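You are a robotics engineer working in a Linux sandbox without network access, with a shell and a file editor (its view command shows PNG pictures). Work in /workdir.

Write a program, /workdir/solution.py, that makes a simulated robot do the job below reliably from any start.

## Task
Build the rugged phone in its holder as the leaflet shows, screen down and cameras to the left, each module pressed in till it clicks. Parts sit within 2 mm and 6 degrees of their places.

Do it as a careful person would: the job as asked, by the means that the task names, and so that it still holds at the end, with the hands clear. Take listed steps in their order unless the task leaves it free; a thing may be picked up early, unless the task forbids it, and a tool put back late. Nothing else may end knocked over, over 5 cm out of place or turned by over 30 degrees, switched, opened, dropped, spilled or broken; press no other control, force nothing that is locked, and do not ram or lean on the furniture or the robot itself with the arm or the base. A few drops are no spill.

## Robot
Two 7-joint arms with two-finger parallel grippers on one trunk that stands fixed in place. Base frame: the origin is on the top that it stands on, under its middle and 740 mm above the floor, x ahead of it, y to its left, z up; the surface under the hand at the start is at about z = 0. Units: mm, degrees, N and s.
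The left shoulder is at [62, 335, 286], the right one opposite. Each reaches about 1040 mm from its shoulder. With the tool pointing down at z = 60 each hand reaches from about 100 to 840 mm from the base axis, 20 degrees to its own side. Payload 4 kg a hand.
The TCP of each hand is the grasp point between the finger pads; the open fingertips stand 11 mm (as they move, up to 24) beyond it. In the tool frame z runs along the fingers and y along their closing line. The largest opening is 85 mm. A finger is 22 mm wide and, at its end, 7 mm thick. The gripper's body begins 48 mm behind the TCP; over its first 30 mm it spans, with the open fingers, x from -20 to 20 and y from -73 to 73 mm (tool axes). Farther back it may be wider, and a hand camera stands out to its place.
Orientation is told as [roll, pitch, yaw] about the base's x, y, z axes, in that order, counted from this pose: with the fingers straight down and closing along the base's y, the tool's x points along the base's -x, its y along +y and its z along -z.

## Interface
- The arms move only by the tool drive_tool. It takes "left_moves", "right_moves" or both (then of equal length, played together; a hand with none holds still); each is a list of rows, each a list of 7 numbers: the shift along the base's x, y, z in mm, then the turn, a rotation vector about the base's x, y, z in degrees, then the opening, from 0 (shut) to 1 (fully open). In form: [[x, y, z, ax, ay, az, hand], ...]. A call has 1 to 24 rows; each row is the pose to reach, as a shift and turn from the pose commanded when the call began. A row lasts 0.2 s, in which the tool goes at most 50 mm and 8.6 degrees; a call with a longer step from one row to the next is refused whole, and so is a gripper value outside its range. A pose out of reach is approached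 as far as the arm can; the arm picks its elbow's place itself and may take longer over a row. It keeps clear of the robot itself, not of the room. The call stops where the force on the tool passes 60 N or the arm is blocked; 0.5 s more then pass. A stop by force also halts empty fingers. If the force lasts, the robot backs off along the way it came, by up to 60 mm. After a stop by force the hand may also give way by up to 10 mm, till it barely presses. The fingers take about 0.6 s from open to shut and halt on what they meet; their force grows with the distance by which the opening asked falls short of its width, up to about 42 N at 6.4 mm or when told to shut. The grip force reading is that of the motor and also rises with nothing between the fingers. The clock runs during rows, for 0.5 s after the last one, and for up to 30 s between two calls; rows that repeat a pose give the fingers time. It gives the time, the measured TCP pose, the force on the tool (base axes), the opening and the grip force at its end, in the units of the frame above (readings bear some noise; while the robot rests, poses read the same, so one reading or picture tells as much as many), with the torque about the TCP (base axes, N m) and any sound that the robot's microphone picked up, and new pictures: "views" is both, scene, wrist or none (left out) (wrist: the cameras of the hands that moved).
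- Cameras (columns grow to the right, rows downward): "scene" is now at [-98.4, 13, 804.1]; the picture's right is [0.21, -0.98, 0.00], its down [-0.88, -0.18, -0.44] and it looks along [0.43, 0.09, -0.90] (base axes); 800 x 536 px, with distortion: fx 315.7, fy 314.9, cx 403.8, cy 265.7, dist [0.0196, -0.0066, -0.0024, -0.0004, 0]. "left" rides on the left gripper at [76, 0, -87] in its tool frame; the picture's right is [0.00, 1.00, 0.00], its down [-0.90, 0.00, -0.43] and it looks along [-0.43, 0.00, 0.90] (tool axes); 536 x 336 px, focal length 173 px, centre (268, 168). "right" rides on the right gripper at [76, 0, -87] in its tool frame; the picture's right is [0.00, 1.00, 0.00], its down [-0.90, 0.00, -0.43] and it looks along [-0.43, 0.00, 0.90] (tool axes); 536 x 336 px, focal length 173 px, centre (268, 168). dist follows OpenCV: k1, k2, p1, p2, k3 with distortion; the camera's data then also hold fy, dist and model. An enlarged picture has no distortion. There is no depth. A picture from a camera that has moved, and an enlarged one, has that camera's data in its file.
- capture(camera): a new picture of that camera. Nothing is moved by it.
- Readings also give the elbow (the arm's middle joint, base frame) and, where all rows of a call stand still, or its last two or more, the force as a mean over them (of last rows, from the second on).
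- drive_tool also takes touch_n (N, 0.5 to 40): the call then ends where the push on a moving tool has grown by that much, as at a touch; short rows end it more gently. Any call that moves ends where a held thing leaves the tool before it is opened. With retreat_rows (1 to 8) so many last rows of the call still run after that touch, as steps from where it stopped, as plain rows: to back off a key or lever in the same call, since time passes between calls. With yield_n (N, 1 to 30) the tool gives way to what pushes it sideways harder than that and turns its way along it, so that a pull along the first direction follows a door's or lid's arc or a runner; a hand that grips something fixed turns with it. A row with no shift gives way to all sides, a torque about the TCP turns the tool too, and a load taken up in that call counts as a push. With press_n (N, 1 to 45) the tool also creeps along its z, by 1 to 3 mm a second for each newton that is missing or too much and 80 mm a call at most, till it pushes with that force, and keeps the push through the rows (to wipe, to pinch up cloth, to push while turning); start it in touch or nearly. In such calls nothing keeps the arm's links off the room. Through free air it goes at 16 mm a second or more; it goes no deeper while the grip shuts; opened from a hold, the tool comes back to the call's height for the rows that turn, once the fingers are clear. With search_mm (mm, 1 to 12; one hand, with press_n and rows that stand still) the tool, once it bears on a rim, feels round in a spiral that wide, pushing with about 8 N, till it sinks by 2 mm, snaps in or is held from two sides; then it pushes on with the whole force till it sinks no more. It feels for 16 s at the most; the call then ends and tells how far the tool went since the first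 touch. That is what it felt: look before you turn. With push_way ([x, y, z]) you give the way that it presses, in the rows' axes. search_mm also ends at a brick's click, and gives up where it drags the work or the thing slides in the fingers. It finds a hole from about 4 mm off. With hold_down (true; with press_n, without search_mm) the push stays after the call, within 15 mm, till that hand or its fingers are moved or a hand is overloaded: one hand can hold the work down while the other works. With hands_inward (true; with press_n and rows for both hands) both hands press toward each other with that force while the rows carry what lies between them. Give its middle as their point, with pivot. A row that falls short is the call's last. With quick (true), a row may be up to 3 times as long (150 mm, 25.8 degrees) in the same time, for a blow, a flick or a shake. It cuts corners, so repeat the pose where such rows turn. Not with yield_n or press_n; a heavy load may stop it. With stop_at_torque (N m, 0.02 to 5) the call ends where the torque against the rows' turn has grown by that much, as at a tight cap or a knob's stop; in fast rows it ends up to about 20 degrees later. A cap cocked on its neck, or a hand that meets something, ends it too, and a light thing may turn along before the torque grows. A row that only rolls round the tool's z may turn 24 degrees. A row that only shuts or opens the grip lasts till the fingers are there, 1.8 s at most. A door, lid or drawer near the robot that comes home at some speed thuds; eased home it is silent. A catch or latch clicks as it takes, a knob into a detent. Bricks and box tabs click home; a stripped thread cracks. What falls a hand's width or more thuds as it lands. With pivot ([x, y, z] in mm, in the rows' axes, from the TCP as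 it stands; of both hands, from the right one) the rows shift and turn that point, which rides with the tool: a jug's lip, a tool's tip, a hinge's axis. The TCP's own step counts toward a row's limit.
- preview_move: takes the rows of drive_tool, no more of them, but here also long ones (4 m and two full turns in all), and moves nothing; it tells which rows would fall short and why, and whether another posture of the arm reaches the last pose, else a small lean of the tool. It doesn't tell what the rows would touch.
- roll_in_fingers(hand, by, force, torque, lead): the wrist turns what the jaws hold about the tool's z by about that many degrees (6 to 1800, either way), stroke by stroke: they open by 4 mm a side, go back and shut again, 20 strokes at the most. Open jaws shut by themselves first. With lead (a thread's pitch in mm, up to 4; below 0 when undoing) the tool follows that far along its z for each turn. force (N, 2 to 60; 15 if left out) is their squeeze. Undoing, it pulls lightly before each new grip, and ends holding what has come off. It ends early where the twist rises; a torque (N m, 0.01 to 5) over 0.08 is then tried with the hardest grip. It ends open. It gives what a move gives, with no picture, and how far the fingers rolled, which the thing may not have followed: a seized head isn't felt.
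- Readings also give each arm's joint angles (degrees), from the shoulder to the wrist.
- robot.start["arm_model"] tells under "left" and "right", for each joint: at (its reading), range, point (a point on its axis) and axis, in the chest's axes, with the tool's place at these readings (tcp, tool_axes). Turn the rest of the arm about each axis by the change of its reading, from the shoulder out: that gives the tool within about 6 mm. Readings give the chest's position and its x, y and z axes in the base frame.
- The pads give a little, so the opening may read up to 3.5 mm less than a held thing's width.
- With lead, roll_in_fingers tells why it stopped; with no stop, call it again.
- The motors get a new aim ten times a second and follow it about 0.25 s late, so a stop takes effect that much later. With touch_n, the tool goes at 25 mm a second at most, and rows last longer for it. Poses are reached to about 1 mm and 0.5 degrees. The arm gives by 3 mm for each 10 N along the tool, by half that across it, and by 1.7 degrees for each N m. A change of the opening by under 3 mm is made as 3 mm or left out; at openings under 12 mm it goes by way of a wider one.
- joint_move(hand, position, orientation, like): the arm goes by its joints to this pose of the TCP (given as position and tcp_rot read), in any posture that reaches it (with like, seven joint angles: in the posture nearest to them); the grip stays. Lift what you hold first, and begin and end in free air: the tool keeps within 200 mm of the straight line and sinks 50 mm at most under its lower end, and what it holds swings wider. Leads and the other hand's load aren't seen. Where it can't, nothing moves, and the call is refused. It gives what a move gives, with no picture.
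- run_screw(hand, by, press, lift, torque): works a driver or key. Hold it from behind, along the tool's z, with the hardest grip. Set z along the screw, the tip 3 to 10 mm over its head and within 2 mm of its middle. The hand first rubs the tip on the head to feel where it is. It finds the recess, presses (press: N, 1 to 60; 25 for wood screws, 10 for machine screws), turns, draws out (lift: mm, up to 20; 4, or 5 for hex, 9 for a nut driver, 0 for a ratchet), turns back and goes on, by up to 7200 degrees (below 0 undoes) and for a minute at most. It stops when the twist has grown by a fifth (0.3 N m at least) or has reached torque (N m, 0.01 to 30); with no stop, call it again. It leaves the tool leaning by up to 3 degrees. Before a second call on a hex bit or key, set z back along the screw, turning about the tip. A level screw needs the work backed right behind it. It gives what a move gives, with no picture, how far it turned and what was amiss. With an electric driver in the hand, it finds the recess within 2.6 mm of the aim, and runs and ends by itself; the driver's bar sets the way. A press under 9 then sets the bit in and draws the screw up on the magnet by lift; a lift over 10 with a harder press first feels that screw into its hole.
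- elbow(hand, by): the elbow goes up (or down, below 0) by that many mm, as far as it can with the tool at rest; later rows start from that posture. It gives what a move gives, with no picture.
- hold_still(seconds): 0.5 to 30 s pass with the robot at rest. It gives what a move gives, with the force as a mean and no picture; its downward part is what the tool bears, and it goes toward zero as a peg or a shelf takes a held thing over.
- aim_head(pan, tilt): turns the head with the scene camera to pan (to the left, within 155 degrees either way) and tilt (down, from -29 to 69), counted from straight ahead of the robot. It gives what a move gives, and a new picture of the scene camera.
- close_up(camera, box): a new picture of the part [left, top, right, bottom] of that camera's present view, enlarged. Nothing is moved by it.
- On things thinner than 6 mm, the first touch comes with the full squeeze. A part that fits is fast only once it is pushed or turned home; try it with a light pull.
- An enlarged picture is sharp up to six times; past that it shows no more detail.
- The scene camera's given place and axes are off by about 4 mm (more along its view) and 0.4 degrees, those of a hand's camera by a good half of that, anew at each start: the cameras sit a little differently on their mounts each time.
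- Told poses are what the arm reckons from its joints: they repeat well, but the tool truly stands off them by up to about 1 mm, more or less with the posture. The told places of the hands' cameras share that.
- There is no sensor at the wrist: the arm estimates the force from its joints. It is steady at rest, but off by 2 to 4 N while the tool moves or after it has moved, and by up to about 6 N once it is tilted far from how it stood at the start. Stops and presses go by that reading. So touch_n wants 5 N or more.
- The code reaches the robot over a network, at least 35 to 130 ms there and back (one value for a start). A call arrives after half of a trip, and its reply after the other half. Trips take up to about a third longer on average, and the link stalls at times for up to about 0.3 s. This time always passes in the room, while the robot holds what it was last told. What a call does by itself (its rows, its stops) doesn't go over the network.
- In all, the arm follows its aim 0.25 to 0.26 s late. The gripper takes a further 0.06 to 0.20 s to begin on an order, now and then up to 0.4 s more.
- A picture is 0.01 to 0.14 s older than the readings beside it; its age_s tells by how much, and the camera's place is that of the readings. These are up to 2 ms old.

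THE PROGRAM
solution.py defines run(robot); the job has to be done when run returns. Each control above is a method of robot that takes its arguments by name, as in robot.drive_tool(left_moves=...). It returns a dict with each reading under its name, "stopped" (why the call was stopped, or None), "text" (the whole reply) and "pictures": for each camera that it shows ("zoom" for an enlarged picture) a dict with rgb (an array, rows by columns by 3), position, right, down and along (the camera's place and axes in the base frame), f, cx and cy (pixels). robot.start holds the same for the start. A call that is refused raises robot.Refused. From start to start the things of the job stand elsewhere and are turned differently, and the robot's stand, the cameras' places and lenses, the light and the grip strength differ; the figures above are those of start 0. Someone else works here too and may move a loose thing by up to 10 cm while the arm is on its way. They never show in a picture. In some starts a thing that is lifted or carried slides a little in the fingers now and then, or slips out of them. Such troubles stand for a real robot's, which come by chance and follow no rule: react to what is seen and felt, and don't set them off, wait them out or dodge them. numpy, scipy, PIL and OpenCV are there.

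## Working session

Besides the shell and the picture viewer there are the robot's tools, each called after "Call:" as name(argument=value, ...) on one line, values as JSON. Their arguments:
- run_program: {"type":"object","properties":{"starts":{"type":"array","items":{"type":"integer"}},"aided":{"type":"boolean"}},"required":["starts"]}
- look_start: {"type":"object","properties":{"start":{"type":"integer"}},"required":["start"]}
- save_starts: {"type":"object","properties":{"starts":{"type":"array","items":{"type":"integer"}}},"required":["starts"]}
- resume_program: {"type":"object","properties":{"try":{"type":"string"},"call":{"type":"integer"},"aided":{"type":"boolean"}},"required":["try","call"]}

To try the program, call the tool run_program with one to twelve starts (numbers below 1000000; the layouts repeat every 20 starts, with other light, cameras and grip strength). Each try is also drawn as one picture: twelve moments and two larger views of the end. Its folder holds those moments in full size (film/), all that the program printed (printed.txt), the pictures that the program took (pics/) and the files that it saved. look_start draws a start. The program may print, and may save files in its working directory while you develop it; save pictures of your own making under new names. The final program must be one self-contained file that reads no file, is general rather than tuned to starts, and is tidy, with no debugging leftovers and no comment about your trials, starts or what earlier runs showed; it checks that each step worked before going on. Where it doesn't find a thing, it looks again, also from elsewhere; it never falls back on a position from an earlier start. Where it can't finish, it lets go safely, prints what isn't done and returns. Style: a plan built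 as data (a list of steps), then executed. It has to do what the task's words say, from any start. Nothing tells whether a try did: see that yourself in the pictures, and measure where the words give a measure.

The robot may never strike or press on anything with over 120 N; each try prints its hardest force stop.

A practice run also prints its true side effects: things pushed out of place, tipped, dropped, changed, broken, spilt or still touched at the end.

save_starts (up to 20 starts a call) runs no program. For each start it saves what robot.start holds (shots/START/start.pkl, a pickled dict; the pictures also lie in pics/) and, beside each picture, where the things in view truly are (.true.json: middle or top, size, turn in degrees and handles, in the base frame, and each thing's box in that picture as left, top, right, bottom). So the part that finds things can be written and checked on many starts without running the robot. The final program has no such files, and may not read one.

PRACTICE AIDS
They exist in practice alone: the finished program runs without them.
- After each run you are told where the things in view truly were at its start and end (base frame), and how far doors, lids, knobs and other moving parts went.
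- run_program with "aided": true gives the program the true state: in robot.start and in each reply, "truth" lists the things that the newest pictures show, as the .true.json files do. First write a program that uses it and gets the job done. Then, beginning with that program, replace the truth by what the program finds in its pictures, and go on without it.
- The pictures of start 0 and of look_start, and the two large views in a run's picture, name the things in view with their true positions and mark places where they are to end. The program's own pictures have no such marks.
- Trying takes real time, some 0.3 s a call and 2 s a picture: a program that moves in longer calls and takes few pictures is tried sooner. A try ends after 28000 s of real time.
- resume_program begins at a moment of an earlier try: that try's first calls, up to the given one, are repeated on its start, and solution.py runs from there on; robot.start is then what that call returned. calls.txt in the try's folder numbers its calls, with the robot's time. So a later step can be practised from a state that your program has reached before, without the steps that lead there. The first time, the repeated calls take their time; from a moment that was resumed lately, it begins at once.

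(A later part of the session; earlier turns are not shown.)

```bash
cd /workdir && cat src/0_head.py src/2_vision.py
```

```text
"""Builds the rugged phone in its holder, part by part, in the order of the leaflet.

Every part is found in pictures, gripped near the fingertips, set on its seat, looked at and then
pressed with the shut fingertips till it clicks. Lengths are in mm, angles in degrees. A part's own
frame has u along the phone (cameras at -u), v across it and z up from the part's foot.
"""
from contextlib import contextmanager, suppress
from copy import copy
from dataclasses import dataclass, replace
from functools import cached_property, lru_cache
from itertools import product

import cv2
import numpy as np
from scipy.optimize import least_squares
from scipy.sparse import coo_matrix
from scipy.sparse.csgraph import dijkstra
from scipy.spatial.transform import Rotation


class Trouble(Exception):
    """Something that did not work out; the step may be tried again."""


# ---------------------------------------------------------------- geometry

SIGNS = (-1, 1)


def turn(vector):
    """The rotation matrix of a rotation vector."""
    return Rotation.from_rotvec(vector, degrees=True).as_matrix()


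def turn_vector(matrix):
    return Rotation.from_matrix(matrix).as_rotvec(degrees=True)


def unit(vector):
    return vector / np.linalg.norm(vector)


def angle_between(a, b):
    return np.degrees(np.arctan2(np.linalg.norm(np.cross(a, b)), np.dot(a, b)))


def wrap(angle, period=360.0):
    return (angle + period / 2) % period - period / 2


class Pose:
    """A rigid frame: its origin p, and its axes as the columns of R."""

    def __init__(self, p=(0, 0, 0), R=np.eye(3)):
        self.p, self.R = np.array(p, float), np.array(R, float)

    @staticmethod
    def level(x, y, z, yaw=0.0):
        return Pose((x, y, z), turn((0, 0, yaw)))

    def __matmul__(self, other):
        return Pose(self.apply(other.p), self.R @ other.R)

    def apply(self, points):
        return np.asarray(points, float) @ self.R.T + self.p

    def inverse(self):
        return Pose(-self.p @ self.R, self.R.T)

    def shifted(self, by):
        return Pose(self.p + by, self.R)

    def nudged(self, by):
        """This frame after a shift and a turn (six numbers) in its own axes."""
        return self @ Pose(by[:3], turn(by[3:6]))

    def turned_about(self, point, vector):
        """This frame after a turn about a point, both in the axes that it is given in."""
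        return Pose(point, turn(vector)) @ self.shifted(np.negative(point))

    @property
    def yaw(self):
        return np.degrees(np.arctan2(self.R[1, 0], self.R[0, 0]))

    @property
    def tilt(self):
        return np.degrees(np.arccos(np.clip(self.R[2, 2], -1, 1)))


def mean_pose(poses):
    return Pose(np.mean([pose.p for pose in poses], axis=0),
                Rotation.from_matrix([pose.R for pose in poses]).mean().as_matrix())


# ---------------------------------------------------------------- pictures

class View:
    """An enlarged picture with the pose of its camera (axes: right, down, along)."""

    def __init__(self, picture, camera, tool=None, blinds=()):
        self.rgb = np.asarray(picture["rgb"], np.uint8)
        self.f = picture["f"]
        self.centre = np.array([picture["cx"], picture["cy"]])
        self.size = np.array(self.rgb.shape[1::-1])
        self.camera, self.tool = camera, tool
        self.blinds = list(blinds)

    def shifted(self, by):
        other = copy(self)
        other.camera = self.camera.shifted(by)
        return other

    @lru_cache(maxsize=16)
    def blurred(self, width):
        return cv2.GaussianBlur(self.rgb.astype(np.float32), (0, 0), max(width, 0.1))

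    @cached_property
    def smooth(self):
        return self.blurred(0.9)

    def project(self, points):
        local = (points - self.camera.p) @ self.camera.R
        return self.centre + self.f * local[..., :2] / np.maximum(local[..., 2:], 1.0)

    def contains(self, pixels, margin=0):
        return np.all((pixels > margin) & (pixels < self.size - margin), axis=-1)

    def sample(self, pixels):
        at = (pixels - 0.5).astype(np.float32)
        return cv2.remap(self.smooth, at[..., 0], at[..., 1], cv2.INTER_LINEAR, borderMode=cv2.BORDER_REPLICATE)

    def pixels_per_mm(self, point):
        return self.f / ((point - self.camera.p) @ self.camera.R[:, 2])

    def shows(self, points, solids=()):
        """Which points lie in the picture with no finger and none of the solids before them."""
        free = self.contains(self.project(points), 4)
        for pose, half in [*self.blinds, *solids]:
            local = pose.inverse()
            start = local.apply(self.camera.p)
            ray = local.apply(points) - start
            ray[np.abs(ray) < 1e-9] = 1e-9
            a, b = (-half - start) / ray, (half - start) / ray
            enter, leave = np.minimum(a, b).max(1), np.maximum(a, b).min(1)
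            free &= ~((enter < leave) & (enter < 0.998) & (leave > 0))
        return free

    def trace(self, points, tangents):
        """Where edge points come to lie in the picture, and the directions along and across them."""
        pixels = self.project(points)
        along = self.project(points + 0.1 * tangents) - pixels
        along /= np.maximum(np.linalg.norm(along, axis=1, keepdims=True), 1e-9)
        return pixels, along, along[:, ::-1] * [1, -1]

    def find_edges(self, points, tangents, reach):
        """The nearest strong edge across each point: its pixel, its normal and whether there is one."""
        pixels, along, across = self.trace(points, tangents)
        steps = np.arange(-np.ceil(reach) - 1.5, np.ceil(reach) + 1.6, 0.5)
        line = pixels[:, None] + across[:, None] * steps[:, None]
        profile = np.mean([self.sample(line + along[:, None] * k) for k in (-2, 0, 2)], axis=0)
        slope = np.linalg.norm(profile[:, 2:] - profile[:, :-2], axis=2)
        before, middle, after, steps = slope[:, :-2], slope[:, 1:-1], slope[:, 2:], steps[2:-2]
        peaks = middle * (middle >= before) * (middle >= after) * np.exp(-(steps / reach) ** 2)
        best = (np.arange(len(points)), peaks.argmax(1))
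        a, b, c = before[best], middle[best], after[best]
        offset = steps[best[1]] + 0.25 * np.clip((a - c) / np.minimum(a - 2 * b + c, -1e-6), -1, 1)
        return pixels + across * offset[:, None], across, (peaks[best] > 0) & (b > EDGE_SLOPE)

    def edge_votes(self, points, tangents, shifts):
        """For each shift of the edge points, how many of them lie on edges of the picture."""
        across = self.trace(points, tangents)[2]
        pixels = self.project(points + shifts[:, None])
        slope = np.linalg.norm(self.sample(pixels + across) - self.sample(pixels - across), axis=2)
        return np.tanh(slope / (6 * EDGE_SLOPE)).sum(1)

    def edge_agreement(self, points, tangents):
        """How much more the picture changes across the edge points than along them, however faint it is."""
        pixels, along, across = self.trace(points, tangents)
        steps = np.array([across, 3 * along])
        over, by = np.linalg.norm(self.sample(pixels + steps) - self.sample(pixels - steps), axis=2)
        return np.mean((over - by) / (over + by + 3 * EDGE_SLOPE))


EDGE_SLOPE = 3.5


def align(views, edges_at, spread, reaches):
    """Fits a model's edges to pictures.

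    edges_at(x) gives points and tangents for each view; x starts at zero and is expected to stay
    within about `spread`. Returns x and the share of the points that lie on an edge.
    """
    x = np.zeros(len(spread))
    for reach in reaches:
        found = [view.find_edges(*edges, reach) for view, edges in zip(views, edges_at(x))]

        def gaps(x):
            return np.concatenate([((view.project(points) - pixels) * normals).sum(1)[good]
                                   for view, (points, _), (pixels, normals, good)
                                   in zip(views, edges_at(x), found)])

        soft = max(0.5, reach / 4)

        def costs(x):
            gap = gaps(x)
            return np.r_[np.sign(gap) * np.sqrt(np.log1p((gap / soft) ** 2)) * EDGE_WEIGHT, x / spread]

        x = least_squares(costs, x, x_scale=spread, max_nfev=15).x
    return x, np.sum(np.abs(gaps(x)) < 1.0) / sum(len(good) for *_, good in found)


EDGE_WEIGHT = 0.7


def grid(steps, dimensions):
    """All points with these steps along each of the first axes, and zero along the others."""
    axes = np.meshgrid(*[steps] * dimensions, *[[0.0]] * (3 - dimensions))
    return np.column_stack([axis.ravel() for axis in axes])


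def line_edge(start, end, count):
    start, end = np.array(start, float), np.array(end, float)
    points = start + (end - start) * ((np.arange(count) + 0.5) / count)[:, None]
    return points, np.tile(unit(end - start), (count, 1))


def join(edges):
    return np.vstack([points for points, _ in edges]), np.vstack([tangents for _, tangents in edges])


def carried(pose, edges):
    return pose.apply(edges[0]), edges[1] @ pose.R.T


# ---------------------------------------------------------------- fingers

PAD_HALF_WIDTH, PAD_LENGTH, PAD_THICKNESS, PAD_FACING, PAD_CORNER = 10.95, 37.4, 6.57, 1.58, 4.9


def tip_reach(opening):
    """How far the fingertips stand beyond the TCP."""
    return np.sqrt(57.5 ** 2 - (opening / 2 - 5.5) ** 2) - 33.2


def pad_edges(opening):
    """The edges of the finger pads that the hand camera sees, in the tool frame."""
    x, tip, root = PAD_HALF_WIDTH, tip_reach(opening), tip_reach(opening) - PAD_LENGTH
    corner_x, corner_z = x - 0.17 * PAD_CORNER, tip - 0.45 * PAD_CORNER
    edges = []
    for side in (-1, 1):
        face, seam, back = (side * (opening / 2 + depth) for depth in (0, PAD_FACING, PAD_THICKNESS))
        edges += [line_edge((x, back, tip - 6), (x, back, tip - 10), 4),
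                  line_edge((x, seam, tip - 6), (x, seam, root + 2), 12),
                  line_edge((-x, face, tip - 6), (-x, face, root + 5), 12),
                  line_edge((-5, face, tip), (5, face, tip), 6),
                  line_edge((x, seam + 0.6 * side, root), (x, back - 2 * side, root), 5),
                  line_edge((corner_x, face + 0.7 * side, corner_z), (corner_x, back - 0.7 * side, corner_z), 6)]
    return join(edges)


def finger_soles(closed, opened):
    """Points on the undersides of the pads and of the links behind them, as they go between two openings."""
    x, y = np.array(list(product(np.linspace(-11.4, 11.4, 22), np.linspace(0, 7.2, 8)))).T
    return np.vstack([np.c_[x, side * (opening / 2 + out), np.full(len(x), tip_reach(opening) - back)]
                      for opening in np.linspace(closed, opened, 3) for side in SIGNS
                      for out, back in ((y, 0), (PAD_THICKNESS + 2 * y, 14))])


def calibrate_mount(views, openings):
    """The hand camera's pose in the tool frame, from pictures of the fingers at several openings."""
    told = views[0].camera
    shifts = grid(np.arange(-6, 6.1, 0.5), 3)
    votes = sum(view.edge_votes(*pad_edges(opening), shifts) for view, opening in zip(views, openings))
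    rough = told.shifted(-shifts[votes.argmax()])

    def edges_at(x):
        seen = told @ rough.nudged(x).inverse()
        return [carried(seen, pad_edges(opening + slack)) for opening, slack in zip(openings, x[6:])]

    spread = np.r_[3, 3, 3, 0.4, 0.4, 0.4, np.full(len(views), 0.4)]
    x, support = align(views, edges_at, spread, (5, 3, 2, 2))
    return rough.nudged(x), support
```

```bash
cd /workdir && cat src/3_parts.py src/6_plan.py
```

```text
# ---------------------------------------------------------------- what the parts look like

SILVER, GREY, DARK, BLACK = (170, 172, 182), (135, 135, 145), (58, 58, 64), (30, 30, 32)
WHITE, CREAM, GOLD, COPPER = (225, 225, 220), (210, 205, 180), (190, 155, 80), (195, 125, 70)
ORANGE, RED, LENS = (210, 120, 55), (165, 45, 42), (32, 36, 80)
OLIVE, GREEN, BLUE = (85, 108, 62), (55, 90, 72), (45, 65, 115)
BROWN, RUST, MAT = (90, 65, 25), (145, 70, 40), (25, 125, 175)
MAT_HEIGHT, STAND_HEIGHT, BED_HEIGHT = 5.0, 13.0, 20.0


@dataclass(frozen=True)
class Face:
    """A level rectangle or disc on a part. With a depth it is the top of a solid."""
    u: float
    v: float
    z: float
    length: float
    width: float
    colour: tuple = None
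    depth: float = 0.0
    corner: float = 0.5
    sharp: bool = True

    @property
    def is_disc(self):
        return self.width == 0

    @property
    def half(self):
        return np.array([self.length, self.width or self.length]) / 2

    @cached_property
    def corners(self):
        if self.is_disc:
            angle = np.linspace(0, 2 * np.pi, 48, endpoint=False)
            shape = np.c_[np.cos(angle), np.sin(angle)]
        else:
            shape = np.array([(-1, -1), (1, -1), (1, 1), (-1, 1)])
        return np.insert(shape * self.half + (self.u, self.v), 2, self.z, axis=1)

    @cached_property
    def outline(self):
        """Its corners, rounded."""
        angle = np.radians(np.add.outer((0, 90, 180, 270), np.linspace(1, 89, 12))).ravel()
        out, radius = np.c_[np.cos(angle), np.sin(angle)], min(*self.half, np.inf if self.is_disc else self.corner)
        return np.insert(np.sign(out) * (self.half - radius) + out * radius + (self.u, self.v), 2, self.z, axis=1)

    def edges(self):
        middle = np.array([self.u, self.v, self.z])
        if self.is_disc:
            angle = np.linspace(0, 2 * np.pi, int(8 + 2 * self.length), endpoint=False)
            cos, sin = np.cos(angle), np.sin(angle)
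            return middle + self.length / 2 * np.c_[cos, sin, 0 * cos], np.c_[-sin, cos, 0 * cos]
        edges = []
        for along, across in (np.eye(3)[:2], np.eye(3)[1::-1]):
            run, offset = self.half @ along[:2] - self.corner, self.half @ across[:2] * across
            if run > 0.1:
                edges += [line_edge(middle + side * offset - run * along, middle + side * offset + run * along,
                                    int(2.5 * np.sqrt(run)) + 1) for side in (-1, 1)]
        return join(edges)

    def wireframe(self):
        """All edges of the solid under the face."""
        uprights = [] if self.is_disc else [line_edge(corner, corner - (0, 0, self.depth), 5) for corner in self.corners]
        return join([self.edges(), replace(self, z=self.z - self.depth).edges(), *uprights])

    def boxes(self):
        """Poses and half sizes of boxes that fill the solid under the face."""
        half = np.r_[self.half * (0.7 if self.is_disc else 1.0), self.depth / 2] - 0.15
        return [(Pose.level(self.u, self.v, self.z - self.depth / 2, yaw), half)
                for yaw in ((0, 30, 60) if self.is_disc else (0,))]


def disc(u, v, z, diameter, colour=None, **more):
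    return Face(u, v, z, diameter, 0, colour, **more)


def stripes(count, pitch, z, length, width, colour):
    return [Face(0, (k - (count - 1) / 2) * pitch, z, length, width, colour) for k in range(count)]


def lens(v, z, ring, glass, pupil):
    return [disc(0, v, z, ring, SILVER), disc(0, v, z, glass, BLACK), disc(0, v, z, pupil, LENS)]


def camera_faces(size, height, colour):
    top = height + 1.25
    return [Face(0, 0, height - 0.1, size - 0.13, size - 0.13, colour, height),
            disc(0, 0, top, 0.82 * size, BLACK, sharp=False), *lens(0, top, 0.685 * size, 0.49 * size, 0.211 * size)]


def rim(u, v, z, length, width, colour=None):
    """The low wall round a seat. The seat's own face comes after it and hollows it out."""
    return Face(u, v, z + 1.4, length + 3.2, width and width + 3.2, colour, sharp=False)


def pad(u, v, length, width, colour=GOLD, rim_colour=BLACK):
    """A seat on a circuit board: a flat pad inside a rim."""
    return [rim(u, v, 2, length, width, rim_colour), Face(u, v, 2.05, length + 0.12, width + 0.12, colour)]


def pocket(u, v, length, width):
    """A seat on the frame's floor."""
    return [rim(u, v, 4, length, width, BLACK), Face(u, v, 4.25, length + 0.3, width and width + 0.35, GREY)]


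FACES = {
    "holder": [Face(0, 0, 8, 194, 100, SILVER, corner=8, sharp=False), Face(0, 0, 20, 135.7, 47.7, DARK, 12, 2),
               *[Face(80 * end, 0, 25, 7, 27, ORANGE, sharp=False) for end in SIGNS],
               *[Face(52 * end, 36 * side, 25, 12, 7, ORANGE, sharp=False) for end in SIGNS for side in SIGNS]],
    "frame": [Face(0, 0, 3.8, 151.8, 63.8, GREY, 3.8, 11), *pocket(-67.5, 17.5, 8, 11), *pocket(-67.5, 0, 8, 14),
              *pocket(-67.5, -18, 9, 0), *pocket(-35.5, 0, 48, 52), *pocket(18, 0, 52, 48),
              *pocket(58.5, 13, 21, 22), *pocket(58.5, -13, 21, 22),
              Face(-35.5, 0, 4.05, 30, 34, ORANGE), Face(18, 0, 4.05, 44, 40, DARK),
              Face(-73, 0, 6.4, 2, 8, sharp=False), Face(73, 0, 6.4, 2, 20, sharp=False),
              *[Face(u, 29 * side, 6.4, 16, 2, sharp=False) for u in (-47, 49) for side in SIGNS]],
    "antenna": [Face(0, 0, 4.85, 7.9, 10.9, CREAM, 4.85, 1), *stripes(3, 3, 5.15, 6, 1.3, GOLD)],
    "earpiece": [Face(0, 0, 4.9, 7.95, 13.95, DARK, 4.9, 1), Face(0, 0, 5.05, 6, 11, SILVER),
                 *stripes(5, 1.8, 5.15, 4, 1, BLACK)],
    "motor": [disc(0, 0, 4.1, 9, SILVER, depth=4.45), disc(0, 0, 4.25, 6.9, DARK)],
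    "board": [Face(0, 0, 1.85, 47.7, 51.8, GREEN, 1.85, 1), *pad(-15.5, 16, 9, 9), *pad(-15.5, 0, 11, 11),
              *pad(-15.5, -17, 13, 13), *pad(4, 17, 14.4, 12.2, BLACK, SILVER), *pad(4, -17, 14, 12, GOLD, SILVER),
              *pad(19, 12, 6, 10), *pad(19, -14, 6, 10), Face(4, 1, 6, 13.9, 13, SILVER, 4, 1)],
    "speaker": [Face(0, 0, 5.3, 20.6, 21.7, DARK, 5.3, 3), Face(0, 0, 6.1, 15, 17, SILVER, corner=2),
                *stripes(7, 1.857, 6.15, 10, 1, BLACK)],
    "charge": [Face(0, 0, 1.85, 20.7, 21.8, BLUE, 1.85, 1),
               *[Face(5.27 * end, 7, 2, 7.1, 5, DARK, sharp=False) for end in SIGNS],
               *[Face(5.27 * end, 9.78, 2, 8.4, 0.6, WHITE) for end in SIGNS],
               *[Face(u * end, 7.9, 2, 0.65, 3.6, WHITE) for u in (1.4, 9.15) for end in SIGNS],
               *pad(-5.5, -1, 6, 10), Face(5.5, -1, 5.5, 9, 11, SILVER, 3.5, sharp=False)],
    "card": [Face(0, 0, 3.85, 13.9, 11.9, WHITE, 3.85, 1), Face(0, 0, 4.1, 9, 7, GOLD),
             *stripes(3, 2.33, 4.15, 9, 1.3, BROWN)],
    "shield": [Face(0, 0, 3.85, 13.9, 11.9, COPPER, 3.85, 1),
               *[disc(4 * end, 3 * side, 4.1, 1.15, BLACK) for end in SIGNS for side in SIGNS]],
    "small": camera_faces(9, 5, DARK),
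    "medium": camera_faces(11, 5.5, GOLD),
    "large": camera_faces(13, 6, SILVER),
    "cell": [Face(0, 0, 5.7, 51.6, 47.7, DARK, 5.7, 2), Face(-22, -13.95, 6.05, 7.5, 10.6, GOLD),
             rim(6, -10, 6, 26, 22), Face(6, -10, 6.3, 26.4, 22.5), Face(-9, 18.7, 6, 28, 4.4, GREY, sharp=False),
             Face(0, 11.5, 6, 44, 4, (100, 100, 102), sharp=False)],
    "ribbon": [Face(0, 0, 5.65, 63.5, 9.1, ORANGE, 1), Face(0, 0, 7.7, 13.9, 9.1, ORANGE, 2),
               *[Face(34.75 * end, 0, 7, 6, 10, DARK, 7, sharp=False) for end in SIGNS],
               *[Face(34.7 * end, 0, 7.15, 5, 9, SILVER) for end in SIGNS]],
    "link": [Face(3, 0, 5.4, 12.1, 8.1, RED, 1), Face(-6, 0, 7, 6, 10, RED, 7, sharp=False),
             Face(-6, 0, 7.15, 5, 9, SILVER)],
    "coil": [Face(0, 0, 2.4, 25.9, 21.95, DARK, 2.4, 1), disc(0, 0, 3, 18.35, ORANGE), disc(0, 0, 3, 7.85, DARK)],
    "cover": [Face(0, 0, 11.6, 151.4, 63.4, OLIVE, 11.6, 11), rim(-51, 0, 12, 18, 50), Face(-51, 0, 12.2, 18.4, 50.6),
              disc(-51, 16, 12.1, 7.55, DARK), disc(-51, 0, 12.1, 9.25, DARK), disc(-51, -17, 12.1, 10.9, DARK),
              rim(-24, 0, 12, 12, 0), disc(-24, 0, 12.1, 12.7), rim(28, 0, 12, 50, 18), Face(28, 0, 12.2, 50.4, 18.5)],
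    "grip": [Face(0, 0, 3.85, 49.8, 17.9, ORANGE, 3.85, 4), *stripes(4, 2.5, 4.1, 36, 1.33, RUST)],
    "reader": [disc(0, 0, 4, 12, GOLD, depth=4), disc(0, 0, 4.1, 10, BLACK)],
    "window": [Face(0, 0, 3.8, 17.9, 49.8, DARK, 3.8, 4),
               *[face for v in (-16.45, 0, 16.45) for face in lens(v, 4.2, 10.8, 7.75, 3.3)]],
}

# The turn after which a part looks the same again; a round one has none of its own.
SYMMETRY = {"holder": 180, "antenna": 180, "earpiece": 180, "speaker": 180, "card": 180, "shield": 180,
            "ribbon": 180, "coil": 180, "grip": 180, "window": 180, "small": 90, "medium": 90, "large": 90,
            "motor": 1, "reader": 1}


def moved(faces, by):
    return [replace(face, u=face.u + by[0], v=face.v + by[1], z=face.z + by[2]) for face in faces]


# ---------------------------------------------------------------- the plan

@dataclass(frozen=True)
class Hold:
    """A way to grip a part."""
    closing: str            # the axis of the part along which the fingers close
    width: float            # its width there
    top: float              # its height there
    at: tuple = (0, 0)      # where the middle of the fingers is
    bite: float = 3.9       # how far down its sides the fingertips go

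    def tool(self, flip, pitch=0):
        """The tool in the frame of the part. Pitched, with the camera up, it grips with its pads' lower corners."""
        slope = np.tan(np.radians(abs(pitch)))
        to_corner = min(PAD_HALF_WIDTH, 0.4 * self.bite / (slope + 1e-9))
        middle = tool_pose((*self.at, self.top - self.bite + 0.5 * to_corner * slope),
                           flip + (90 if self.closing == "u" else 0), (0, pitch))
        return middle @ Pose((np.sign(pitch) * (PAD_HALF_WIDTH - to_corner), 0, -tip_reach(self.width)))


@dataclass(frozen=True, eq=False)
class Lie:
    """A way in which a part can lie, and how it is gripped then. On its side, its top faces -u."""
    model: Model
    holds: tuple
    flips: tuple = (0, 180)
    pitch: float = 0.0      # the pitch of the hand that suits best
    own: Pose = None        # the frame of a tumbled part in that of the model

    @property
    def tumbled(self):
        return self.own is not None

    @property
    def may_face_away(self):
        """Whether its outline leaves open which way its top faces."""
        return self.flips == (0,) and self.model.symmetry == 180


def tumbled_lies(upright):
    """The ways in which a small part can come to rest on its back or its side."""
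    sides = [turn((0, -90, 0)) @ turn((0, 0, yaw)) for yaw in range(0, upright.symmetry, 90)]
    for R in [turn((180, 0, 0)), *sides]:
        model, own = upright.tumbled(R)
        length, width = 2 * model.half
        bulk = max(model.faces, key=lambda face: face.half.prod() * face.depth)
        across = Hold("v", width, model.top, (bulk.u * (length < 30), 0), model.top)
        along = Hold("u", length, model.top, (0, bulk.v), model.top)
        if R[2, 2] < -0.5 and min(length, width) < 30:
            yield Lie(model, (across,) * int(length < 30) + (along,) * int(width < 30), pitch=-30, own=own)
        elif R[2, 2] > -0.5 and model.top < 4.8 * min(length, width) and bulk.z - bulk.depth < 3:
            yield Lie(model, (across,), flips=(0,), pitch=-18, own=own)


@dataclass(frozen=True)
class Step:
    """One part to be fitted."""
    part: str
    title: str
    seat: tuple             # where its foot belongs, in the frame of the phone
    holds: tuple            # the ways to grip it, the usual one first
    press: tuple            # where the shut fingertips press its top, clear of its neighbours
    clicks: bool = True

    @property
    def model(self):
        return MODELS[self.part]

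    @cached_property
    def lies(self):
        """The ways in which the part can lie, upright first."""
        return Lie(self.model, self.holds), *tumbled_lies(self.model)

    @property
    def touch(self):
        """The shut fingertips on the point that is pressed."""
        return Hold(self.holds[0].closing, 0, self.press[2], self.press[:2], bite=0)


def either_way(length, width, top, at=(0, 0)):
    return Hold("u", length, top, at), Hold("v", width, top)


PLAN = [
    Step("frame", "screen frame", (0, 0, 0), (Hold("v", 64, 4, bite=7),), (10, 0, 4), clicks=False),
    Step("antenna", "antenna block", (-67.5, 17.5, 4), either_way(8, 11, 5), (0, 0, 5)),
    Step("earpiece", "earpiece", (-67.5, 0, 4), either_way(8, 14, 5), (0, -3, 5)),
    Step("motor", "coin motor", (-67.5, -18, 4), either_way(9, 9, 4.1), (0, -4.5, 4.2)),
    Step("board", "main board", (-35.5, 0, 4), (Hold("v", 52, 2.1, (9, 0)), Hold("u", 47.5, 3.4, (0, -14))), (4, 1, 6)),
    Step("speaker", "loudspeaker", (58.5, -13, 4), either_way(21, 22, 5.2), (0, 0, 6)),
    Step("charge", "charge board", (58.5, 13, 4), either_way(21, 22, 2.1), (-8, -1, 3.4)),
    Step("card", "card module", (-31.5, -17, 6), either_way(14, 12, 4.1, (0, -2)), (0, -3.5, 4)),
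    Step("shield", "copper shield", (-31.5, 17, 6), either_way(14, 12, 4.1, (0, 3.5)), (0, 4.5, 4)),
    Step("small", "small camera", (-51, 16, 6), either_way(9, 9, 5.1), (0, 0, 6.2)),
    Step("medium", "medium camera", (-51, 0, 6), either_way(11, 11, 5.6), (0, -3, 6.7)),
    Step("large", "large camera", (-51, -17, 6), either_way(13, 13, 6.1), (0, -3, 7.2)),
    Step("cell", "cell", (18, 0, 4), either_way(52, 48, 5.7)[::-1], (0, 0, 6.2)),
    Step("ribbon", "bridge ribbon", (18.25, 12, 6), (Hold("v", 9, 7.7), *[Hold("v", 10, 7, (34.75 * end, 0)) for end in SIGNS]),
         (0, 0, 7.7)),
    Step("link", "power link", (-10.5, -14, 6), (Hold("v", 10, 7, (-6, 0)),), (-5, 0, 7.1)),
    Step("coil", "charging coil", (24, -10, 10), either_way(26, 22, 2.5, (0, -2)), (0, 0, 3)),
    Step("cover", "back cover", (0, 0, 4), (Hold("v", 64, 12, bite=6),), (0, 0, 12)),
    Step("grip", "finger grip", (28, 0, 16), either_way(50, 18, 4.1)[::-1], (0, 0, 4)),
    Step("reader", "fingerprint reader", (-24, 0, 16), either_way(12, 12, 4.1)[::-1], (0, 0, 4)),
    Step("window", "camera window", (-51, 0, 16), either_way(18, 50, 4.1), (0, 0, 4.2)),
]
```

```bash
cd /workdir && cat src/4_find.py
```

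```text
# ---------------------------------------------------------------- finding a part

class Model:
    """The faces of a part as edges to fit, solids that hide, and a drawing to search for.

    A plain model is given the edges and solids of a tumbled part, and is known by its outline alone.
    """

    def __init__(self, faces, symmetry=360, edges=None, solids=None):
        self.faces, self.symmetry, self.plain = faces, symmetry, edges is not None
        outlines = join([face.edges() for face in faces if face.sharp])
        self.edges = edges or outlines
        self.wireframe = join([outlines, *[face.wireframe() for face in faces if face.depth]])
        self.solids = solids or [box for face in faces if face.depth for box in face.boxes()]
        corners = np.vstack([face.corners[:, :2] for face in faces])
        self.half = np.abs(corners).max(0)
        self.top = max(face.z for face in faces)
        self.level = float(np.median(outlines[0][:, 2]))
        self.radius = float(np.linalg.norm(corners, axis=1).max())
        self.size = 2 * np.sqrt(self.half.prod())
        self.grain, self.leeway = max(0.45, self.size / 50), max(14, self.size / 4)

    def corners(self, pose, margin=0.0):
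        box = [(u, v, z) for u in SIGNS for v in SIGNS for z in (0, 1)] * np.r_[self.half + margin, self.top]
        return pose.apply(box)

    def footprint(self, share=1.0):
        """Points all over the plane of its foot, or over the middle of it."""
        return grid(np.linspace(-share, share, 41), 2) * np.r_[self.half, 0]

    def gap(self, pose, other):
        """How far apart its corners lie in two poses, sideways."""
        return float(np.linalg.norm((self.corners(pose) - self.corners(other))[:, :2], axis=1).mean())

    def solids_at(self, pose):
        return [(pose @ middle, half) for middle, half in self.solids]

    @lru_cache(maxsize=192)
    def pattern(self, yaw, step):
        """The part seen from above on a mat: its colours and its edges, each with the weights of its pixels."""
        fine, reach = 4, int(self.radius / step) + 5
        size = (2 * reach + 1) * fine
        image = np.full((size, size, 4), (*MAT, 0), np.uint8)
        for face in self.faces:
            if face.colour:
                corners = face.outline @ turn((0, 0, yaw))[:2].T * fine / step + (size - 1) / 2
                cv2.fillConvexPoly(image, np.round(corners * 16).astype(np.int32), (*face.colour, 255), shift=4)
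        image = cv2.resize(image, (size // fine,) * 2, interpolation=cv2.INTER_AREA).astype(np.float32)
        drawing, cover = np.ascontiguousarray(image[..., :3]), image[..., 3] / 255
        inner, outer = cv2.erode(cover, np.ones((3, 3))) + 0.2 * cover, cv2.dilate(cover, np.ones((5, 5)))
        colours = cv2.GaussianBlur(drawing, (0, 0), 0.6)
        return colours - (colours.mean(2) * inner).sum() / inner.sum(), inner, edge_field(drawing), outer

    def tumbled(self, R):
        """The plain model of the part after a turn that lays it another way up, and the part's frame in it."""
        solids, on_back = [face for face in self.faces if face.depth], R[2, 2] < -0.5
        corners = np.vstack([face.corners - (0, 0, depth) for face in solids for depth in (0, face.depth)]) @ R.T
        middle = (corners.min(0) + corners.max(0)) / 2
        own = Pose((*-middle[:2], -(self.corners(Pose(R=R)))[:, 2].min()), R)
        faces, edges = [], []
        for face in solids:
            length, width, depth = np.abs(R) @ np.r_[2 * face.half, face.depth]
            u, v, z = own.apply((face.u, face.v, face.z - face.depth / 2))
            faces.append(Face(u, v, z + depth / 2, length, face.width if on_back else width, face.colour, depth,
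                              face.corner if on_back else 0.5))
            edges.append(carried(own, face.wireframe()) if face.is_disc else faces[-1].wireframe())
        symmetry = self.symmetry if on_back else 180 if len(solids) == 1 else 360
        return Model(sorted(faces, key=lambda face: face.z), symmetry, join(edges), self.solids_at(own)), own


def top_view(views, plane, reach, step):
    """The pictures laid on the xy plane of a pose, x along the columns and y along the rows, and each pixel's place."""
    x, y = (np.arange(-int(r / step), int(r / step) + 1) * step for r in np.broadcast_to(reach, 2))
    places = np.stack(np.broadcast_arrays(x[None], y[:, None], 0.0), axis=-1)
    points, image, border = plane.apply(places), np.zeros(places.shape, np.float32), np.ones(places.shape[:2])
    for view in views:
        if view.contains(view.project(points[::4, ::4])).any():
            pixels = view.project(points)
            inside = np.minimum(pixels, view.size - pixels).min(2)
            source = view.blurred(round(0.4 * step * view.pixels_per_mm(plane.p), 1))
            at = (pixels - 0.5).astype(np.float32)
            image[inside > border] = cv2.remap(source, at[..., 0], at[..., 1], cv2.INTER_LINEAR)[inside > border]
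            border = np.maximum(border, inside)
    return image, places


def edge_field(image):
    """The direction of the edges at each pixel, whichever of their sides is the brighter."""
    smooth = cv2.GaussianBlur(image, (0, 0), 0.7)
    dx, dy = (cv2.Sobel(smooth, cv2.CV_32F, *order) / 8 for order in ((1, 0), (0, 1)))
    energy = (dx * dx + dy * dy).sum(2, keepdims=True)
    return np.dstack([(dx * dx - dy * dy).sum(2), (2 * dx * dy).sum(2)]) / (energy + 150)


def likeness(model, image, yaws, step):
    """For each pixel, how like the part its colours and edges are (1 at best), and at which yaw."""
    def correlate(a, b):
        return cv2.filter2D(a, -1, b, borderType=cv2.BORDER_CONSTANT)

    field = edge_field(image)
    sums, squares, energy = image.sum(2), (image ** 2).sum(2), (field ** 2).sum(2)
    scores = []
    for yaw in yaws:
        colours, inner, lines, outer = model.pattern(yaw, step)
        count = 3 * inner.sum()
        variance = correlate(squares, inner) - correlate(sums, inner) ** 2 / count
        colour = sum(correlate(image[..., k], colours[..., k] * inner) for k in range(3))
        colour /= np.sqrt((np.maximum(variance, 0) + 30 * count) * ((colours ** 2).sum(2) * inner).sum())
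        shape = sum(correlate(field[..., k], lines[..., k] * outer) for k in range(2))
        shape /= np.sqrt((correlate(energy, outer) + 0.02 * outer.sum()) * ((lines ** 2).sum(2) * outer).sum())
        scores.append(shape if model.plain else (colour + shape) / 2)
    return np.max(scores, axis=0), np.asarray(yaws)[np.argmax(scores, axis=0)]


def share_explained(things, eye, plane, image, step, size):
    """For each pixel of a top view, what share of the edges round it are outlines of known things."""
    lines, local = np.zeros(image.shape[:2], np.float32), plane.inverse()
    eye = local.apply(eye)
    for pose, faces in things:
        for face in faces:
            rays = (local @ pose).apply(face.corners) - eye
            seen = eye - rays * eye[2] / np.minimum(rays[:, 2:], -1)
            cells = np.round(seen[:, :2] / step).astype(np.int32) + np.int32(lines.shape[::-1]) // 2
            cv2.fillConvexPoly(lines, cells, 0)
            cv2.polylines(lines, [cells], True, 1, int(1.5 + 0.006 * abs(eye[2]) / step))
    energy, window = (edge_field(image) ** 2).sum(2), (int(size / step) + 5,) * 2
    return cv2.blur(energy * lines, window) / (cv2.blur(energy, window) + 0.01)


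def search(model, views, around, reach, yaws, step, count=1, known=()):
    """The likeliest poses of a part in the plane of a pose and within reach of it, each with its score.

    What merely looks like the part on one of the known things scores less.
    """
    plane = around @ Pose((0, 0, model.level))
    image, places = top_view(views, plane, np.add(reach, model.radius + 4 * step), step)
    score, yaw = likeness(model, image, yaws, step)
    if known:
        score *= 1 - 0.7 * share_explained(known, views[0].camera.p, plane, image, step, model.size)
    score[np.any(np.abs(places[..., :2]) > np.add(reach, step), axis=2)] = -1
    found = []
    for _ in range(count):
        best = np.unravel_index(score.argmax(), score.shape)
        found.append((float(score[best]), around @ Pose.level(*places[best], yaw[best])))
        score[np.linalg.norm(places - places[best], axis=2) < model.half.min()] = -1
    return found


def best_first(found):
    return sorted(found, key=lambda hit: -hit[0])


def could_rest(model, pose, known):
    """Whether the known things there are about as high as the foot of the part."""
    ground = Relief(known, pose.p, model.radius + 4, 2.0).map
    return ground.min() - 8 < pose.p[2] < ground.max() + 9


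def search_aslant(model, views, pose, reach, yaws, known=(), slants=(28,)):
    """Searches round a pose for a part that may lie higher or lower and, if upright, may lean on something."""
    level, middle, found = Pose.level(*pose.p, pose.yaw), (0, 0, model.level), []
    flats = [slid_to_height(level, middle, views[0], height + model.level) for height in (2, 13, 26, 37)]
    for flat in [flat for flat in flats if known and could_rest(model, flat, known)] or flats:
        for slant, bearing in [(0, 0), *product(() if model.plain else slants, range(0, 360, 45))]:
            if flat.p[2] + 5 > model.half.min() * np.sin(np.radians(slant)):
                start = flat.turned_about(flat.apply(middle), slant * turn((0, 0, bearing + pose.yaw))[:, 0])
                score, hit = search(model, views, start, reach, yaws, 1.3 * model.grain)[0]
                found.append((score - 0.002 * slant, hit))
    return best_first(found)


def candidates(model, views, centre, reach, count, known=(), may_lean=False):
    """Searches an area at any yaw, first roughly and then finely."""
    rough = max(0.8, model.size / 22)
    turn_step = float(np.clip(np.degrees(2.5 * rough / model.radius), 6, 22.5))
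    yaws = np.add.outer(np.arange(0, model.symmetry, 90), np.linspace(-0.7, 0.7, 5) * turn_step).ravel()
    found = []
    for _, pose in search(model, views, Pose(centre), reach, np.arange(0, model.symmetry, turn_step), rough, count, known):
        if may_lean:
            pose = search_aslant(model, views, pose, 4 * rough, yaws, known)[0][1]
        found += search(model, views, pose, 2 * rough, yaws, model.grain, 1, known)
    return found


def blue_mats(views, centre, reach):
    """The pose and the face of each large blue patch."""
    step = 3.0
    image, places = top_view(views, Pose((*centre, MAT_HEIGHT)), reach, step)
    blue = (image[..., 2] > 1.5 * image[..., 0] + 15).astype(np.uint8)
    _, labels, boxes, _ = cv2.connectedComponentsWithStats(cv2.morphologyEx(blue, cv2.MORPH_OPEN, np.ones((3, 3))))
    rectangles = [cv2.minAreaRect(np.float32(places[labels == label][:, :2] + centre))
                  for label, box in enumerate(boxes) if label and box[-1] * step ** 2 > 9000]
    return [(Pose.level(*middle, 0, yaw), Face(0, 0, MAT_HEIGHT, *np.add(size, step))) for middle, size, yaw in rectangles]


def visible_edges(model, pose, view, edges=None):
    points, tangents = edges or model.edges
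    seen = view.shows(pose.apply(points), model.solids_at(pose))
    if seen.sum() < 8:
        raise Trouble("it is out of sight")
    return points[seen], tangents[seen]


def best_shift(model, pose, view, shifts):
    """The pose after that one of the shifts which lays most of the model's edges on the picture's."""
    votes = view.edge_votes(*carried(pose, visible_edges(model, pose, view)), shifts)
    return pose.shifted(shifts[votes.argmax()])


def fit(model, pose, views, spread):
    """The pose at which the model's edges lie best on the pictures, and the share of them that do."""
    edges = [visible_edges(model, pose, view) for view in views]
    x, support = align(views, lambda x: [carried(pose.nudged(x), part) for part in edges],
                       np.array(spread, float), (5, 3, 2))
    return pose.nudged(x), support


def fit_level(model, pose, view, reach, spread=(1, 1, 0.4, 1.5, 1.5, 2.5)):
    """Fits a thing of known height that lies within reach of the pose."""
    return fit(model, best_shift(model, pose, view, grid(np.arange(-reach, reach + 0.1, 0.3), 2)), [view], spread)


def fit_height(model, pose, views, reach, spread):
    """Fits a thing whose pose agrees with the first view, and whose height is within reach of it.

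    The two lines of sight may miss each other a little; the second one is then believed.
    """
    first, second = (pose.apply((0, 0, model.level)) - view.camera.p for view in views)
    aside = unit(np.cross(first, second))
    steps = np.array(list(product(np.arange(-reach, reach + 0.1, 0.3), np.arange(-0.75, 0.8, 0.15))))
    found = best_shift(model, pose, views[1], steps @ [first / first[2], aside])
    views = [views[0].shifted((found.p - pose.p) @ aside * aside), views[1]]
    return fit(model, fit(model, found, views, spread)[0], views, spread)


def best_yaw(model, pose, view):
    """The pose, turned till the sides of the part run along the picture's edges. Round marks cannot tell that."""
    reach = min(45, model.symmetry / 2, 300 / model.radius)
    return max((pose @ Pose.level(0, 0, 0, yaw) for yaw in np.linspace(-reach, reach, 91)),
               key=lambda turned: view.edge_agreement(*carried(turned, visible_edges(model, turned, view, model.wireframe))))


def slid_to_height(pose, point, view, height):
    """The pose, moved along the line of sight to one of its points till that point is at a known height."""
    seen = pose.apply(point)
    ray = seen - view.camera.p
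    return pose.shifted(ray * (height - seen[2]) / ray[2])


def levelled(pose, point, view, foot):
    """The level pose with its foot at a known height that shows a point where the given pose shows it."""
    seen = slid_to_height(pose, point, view, foot + point[2]).apply(point)
    return Pose.level(*seen, pose.yaw) @ Pose(np.negative(point))


def merit_of(model, pose, views, support):
    """How well a fitted pose agrees with the pictures, by its edges and by its looks (1 at best)."""
    scores = [search(model, [view], pose, 0, (0,), 0.8 * model.grain)[0][0] for view in views]
    return (support + 0.7 * max(scores) + 0.3 * min(scores)) / 2 - 0.001 * pose.tilt


def fit_anyhow(model, pose, views):
    """Fits a thing to two pictures, at whatever height and slant it lies. Returns the merit and the pose."""
    def starts():
        yield pose
        found = search_aslant(model, views[:1], pose, 4 + model.size / 8, (-8, -4, 0, 4, 8), slants=(9, 18, 28, 40))
        yield from (start for _, start in found[:10])

    results = [(0.0, pose)]
    for start in starts():
        with suppress(Trouble):
            found, _ = fit_level(model, start, views[0], 2.1, (1.5, 1.5, 2, 3, 3, 3))
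            found, support = fit_height(model, found, views, 20, (1, 1, 1, 3, 3, 2))
            results.append((merit_of(model, found, views, support), found))
            if support > 0.8 and found.tilt < 3:
                break
    return best_first(results)[0]


def fit_in_hand(model, held, view, tips):
    """Fits a held thing that may have slid along the pads and turned between them.

    Its distance from the fingertips is hard to see, and is taken to be as it was.
    """
    results = []
    shifts = np.array(list(product(np.arange(-12, 12.1, 0.3), np.arange(-0.9, 1, 0.3), [0]))) @ view.tool.R.T
    for pitch in np.array([0, -5, 5, -11, 11, -18, 18]) * min(1, 40 / model.radius):
        start = best_shift(model, view.tool @ held.turned_about(tips, (0, pitch, 0)), view, shifts)
        pose, support = fit(model, start, [view], (1, 1, 0.4, 1.5, 1.5, 2))
        ray = pose.apply((0, 0, model.level)) - view.camera.p
        error = pose.inverse().apply(view.tool.apply(tips))[2] - held.inverse().apply(tips)[2]
        found = view.tool.inverse() @ pose.shifted(ray * error / (ray @ pose.R[:, 2]))
        results.append((support - 0.004 * abs(pitch), found, support))
        if support > 0.97:
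            break
    return max(results, key=lambda result: result[0])[1:]


class Relief:
    """A map of the heights round a point. Things are poses with faces; later faces replace earlier ones."""

    def __init__(self, things, centre, reach, step):
        self.corner, self.step = centre[:2] - reach, step
        self.map = np.zeros((int(2 * reach / step),) * 2, np.float32)
        for pose, faces in things:
            for face in faces:
                corners = pose.apply(face.corners)
                cv2.fillConvexPoly(self.map, self.cells(corners), float(corners[:, 2].max()))

    def cells(self, points):
        return np.round((points[:, :2] - self.corner) / self.step).astype(np.int32)

    @property
    def points(self):
        """The middle of each cell, at its height."""
        rows, columns = np.indices(self.map.shape) * self.step
        return np.dstack([columns + self.corner[0], rows + self.corner[1], self.map])

    def under(self, points):
        columns, rows = np.clip(self.cells(points), 0, len(self.map) - 1).T
        return self.map[rows, columns]

    def clearance(self, points):
        return float(np.min(points[:, 2] - self.under(points)))

    def within(self, radius, operation):
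        """For each cell, the greatest height within a radius (dilate), or the range of the heights (gradient)."""
        size = 2 * int(round(radius / self.step)) + 1
        return cv2.morphologyEx(self.map, operation, cv2.getStructuringElement(cv2.MORPH_ELLIPSE, (size, size)))

    def cheapest_way(self, costs, start, end):
        """The points from start to end that cross the cells at the least cost."""
        index = np.arange(costs.size).reshape(costs.shape)
        inner = index[1:-1, 1:-1].ravel()
        moves = [(0, 1), (1, 0), (1, 1), (1, -1)]
        sources = np.tile(inner, len(moves))
        targets = np.concatenate([inner + rows * len(index) + columns for rows, columns in moves])
        weights = np.repeat(np.linalg.norm(moves, axis=1), len(inner)) * (costs.flat[sources] + costs.flat[targets])
        first, last = index[tuple(self.cells(np.array([start, end])).T[::-1])]
        graph = coo_matrix((weights, (sources, targets)), shape=(costs.size,) * 2)
        following = dijkstra(graph, directed=False, indices=last, return_predecessors=True)[1]
        way = [first]
        while way[-1] != last:
            way.append(following[way[-1]])
        return np.vstack([start, self.points.reshape(-1, 3)[way[1:-1]], end])[:, :2]


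def spaced_evenly(line, count):
    """So many points at equal distances along a line of points, up to its end."""
    gone = np.r_[0, np.cumsum(np.linalg.norm(np.diff(line, axis=0), axis=1))]
    return np.column_stack([np.interp(np.linspace(0, gone[-1], count + 1)[1:], gone, axis) for axis in line.T])


MODELS = {name: Model(faces, SYMMETRY.get(name, 360)) for name, faces in FACES.items()}


def stand_faces(name):
    """What a part lies on at the start, in the frame of the part."""
    if name == "frame":
        return [Face(0, 0, MAT_HEIGHT - STAND_HEIGHT, 122, 52), *[Face(45 * end, 0, 0, 7, 52) for end in SIGNS]]
    return [] if name == "cover" else [Face(0, 0, 0, *np.maximum(2 * MODELS[name].half - 5, 4))]
```

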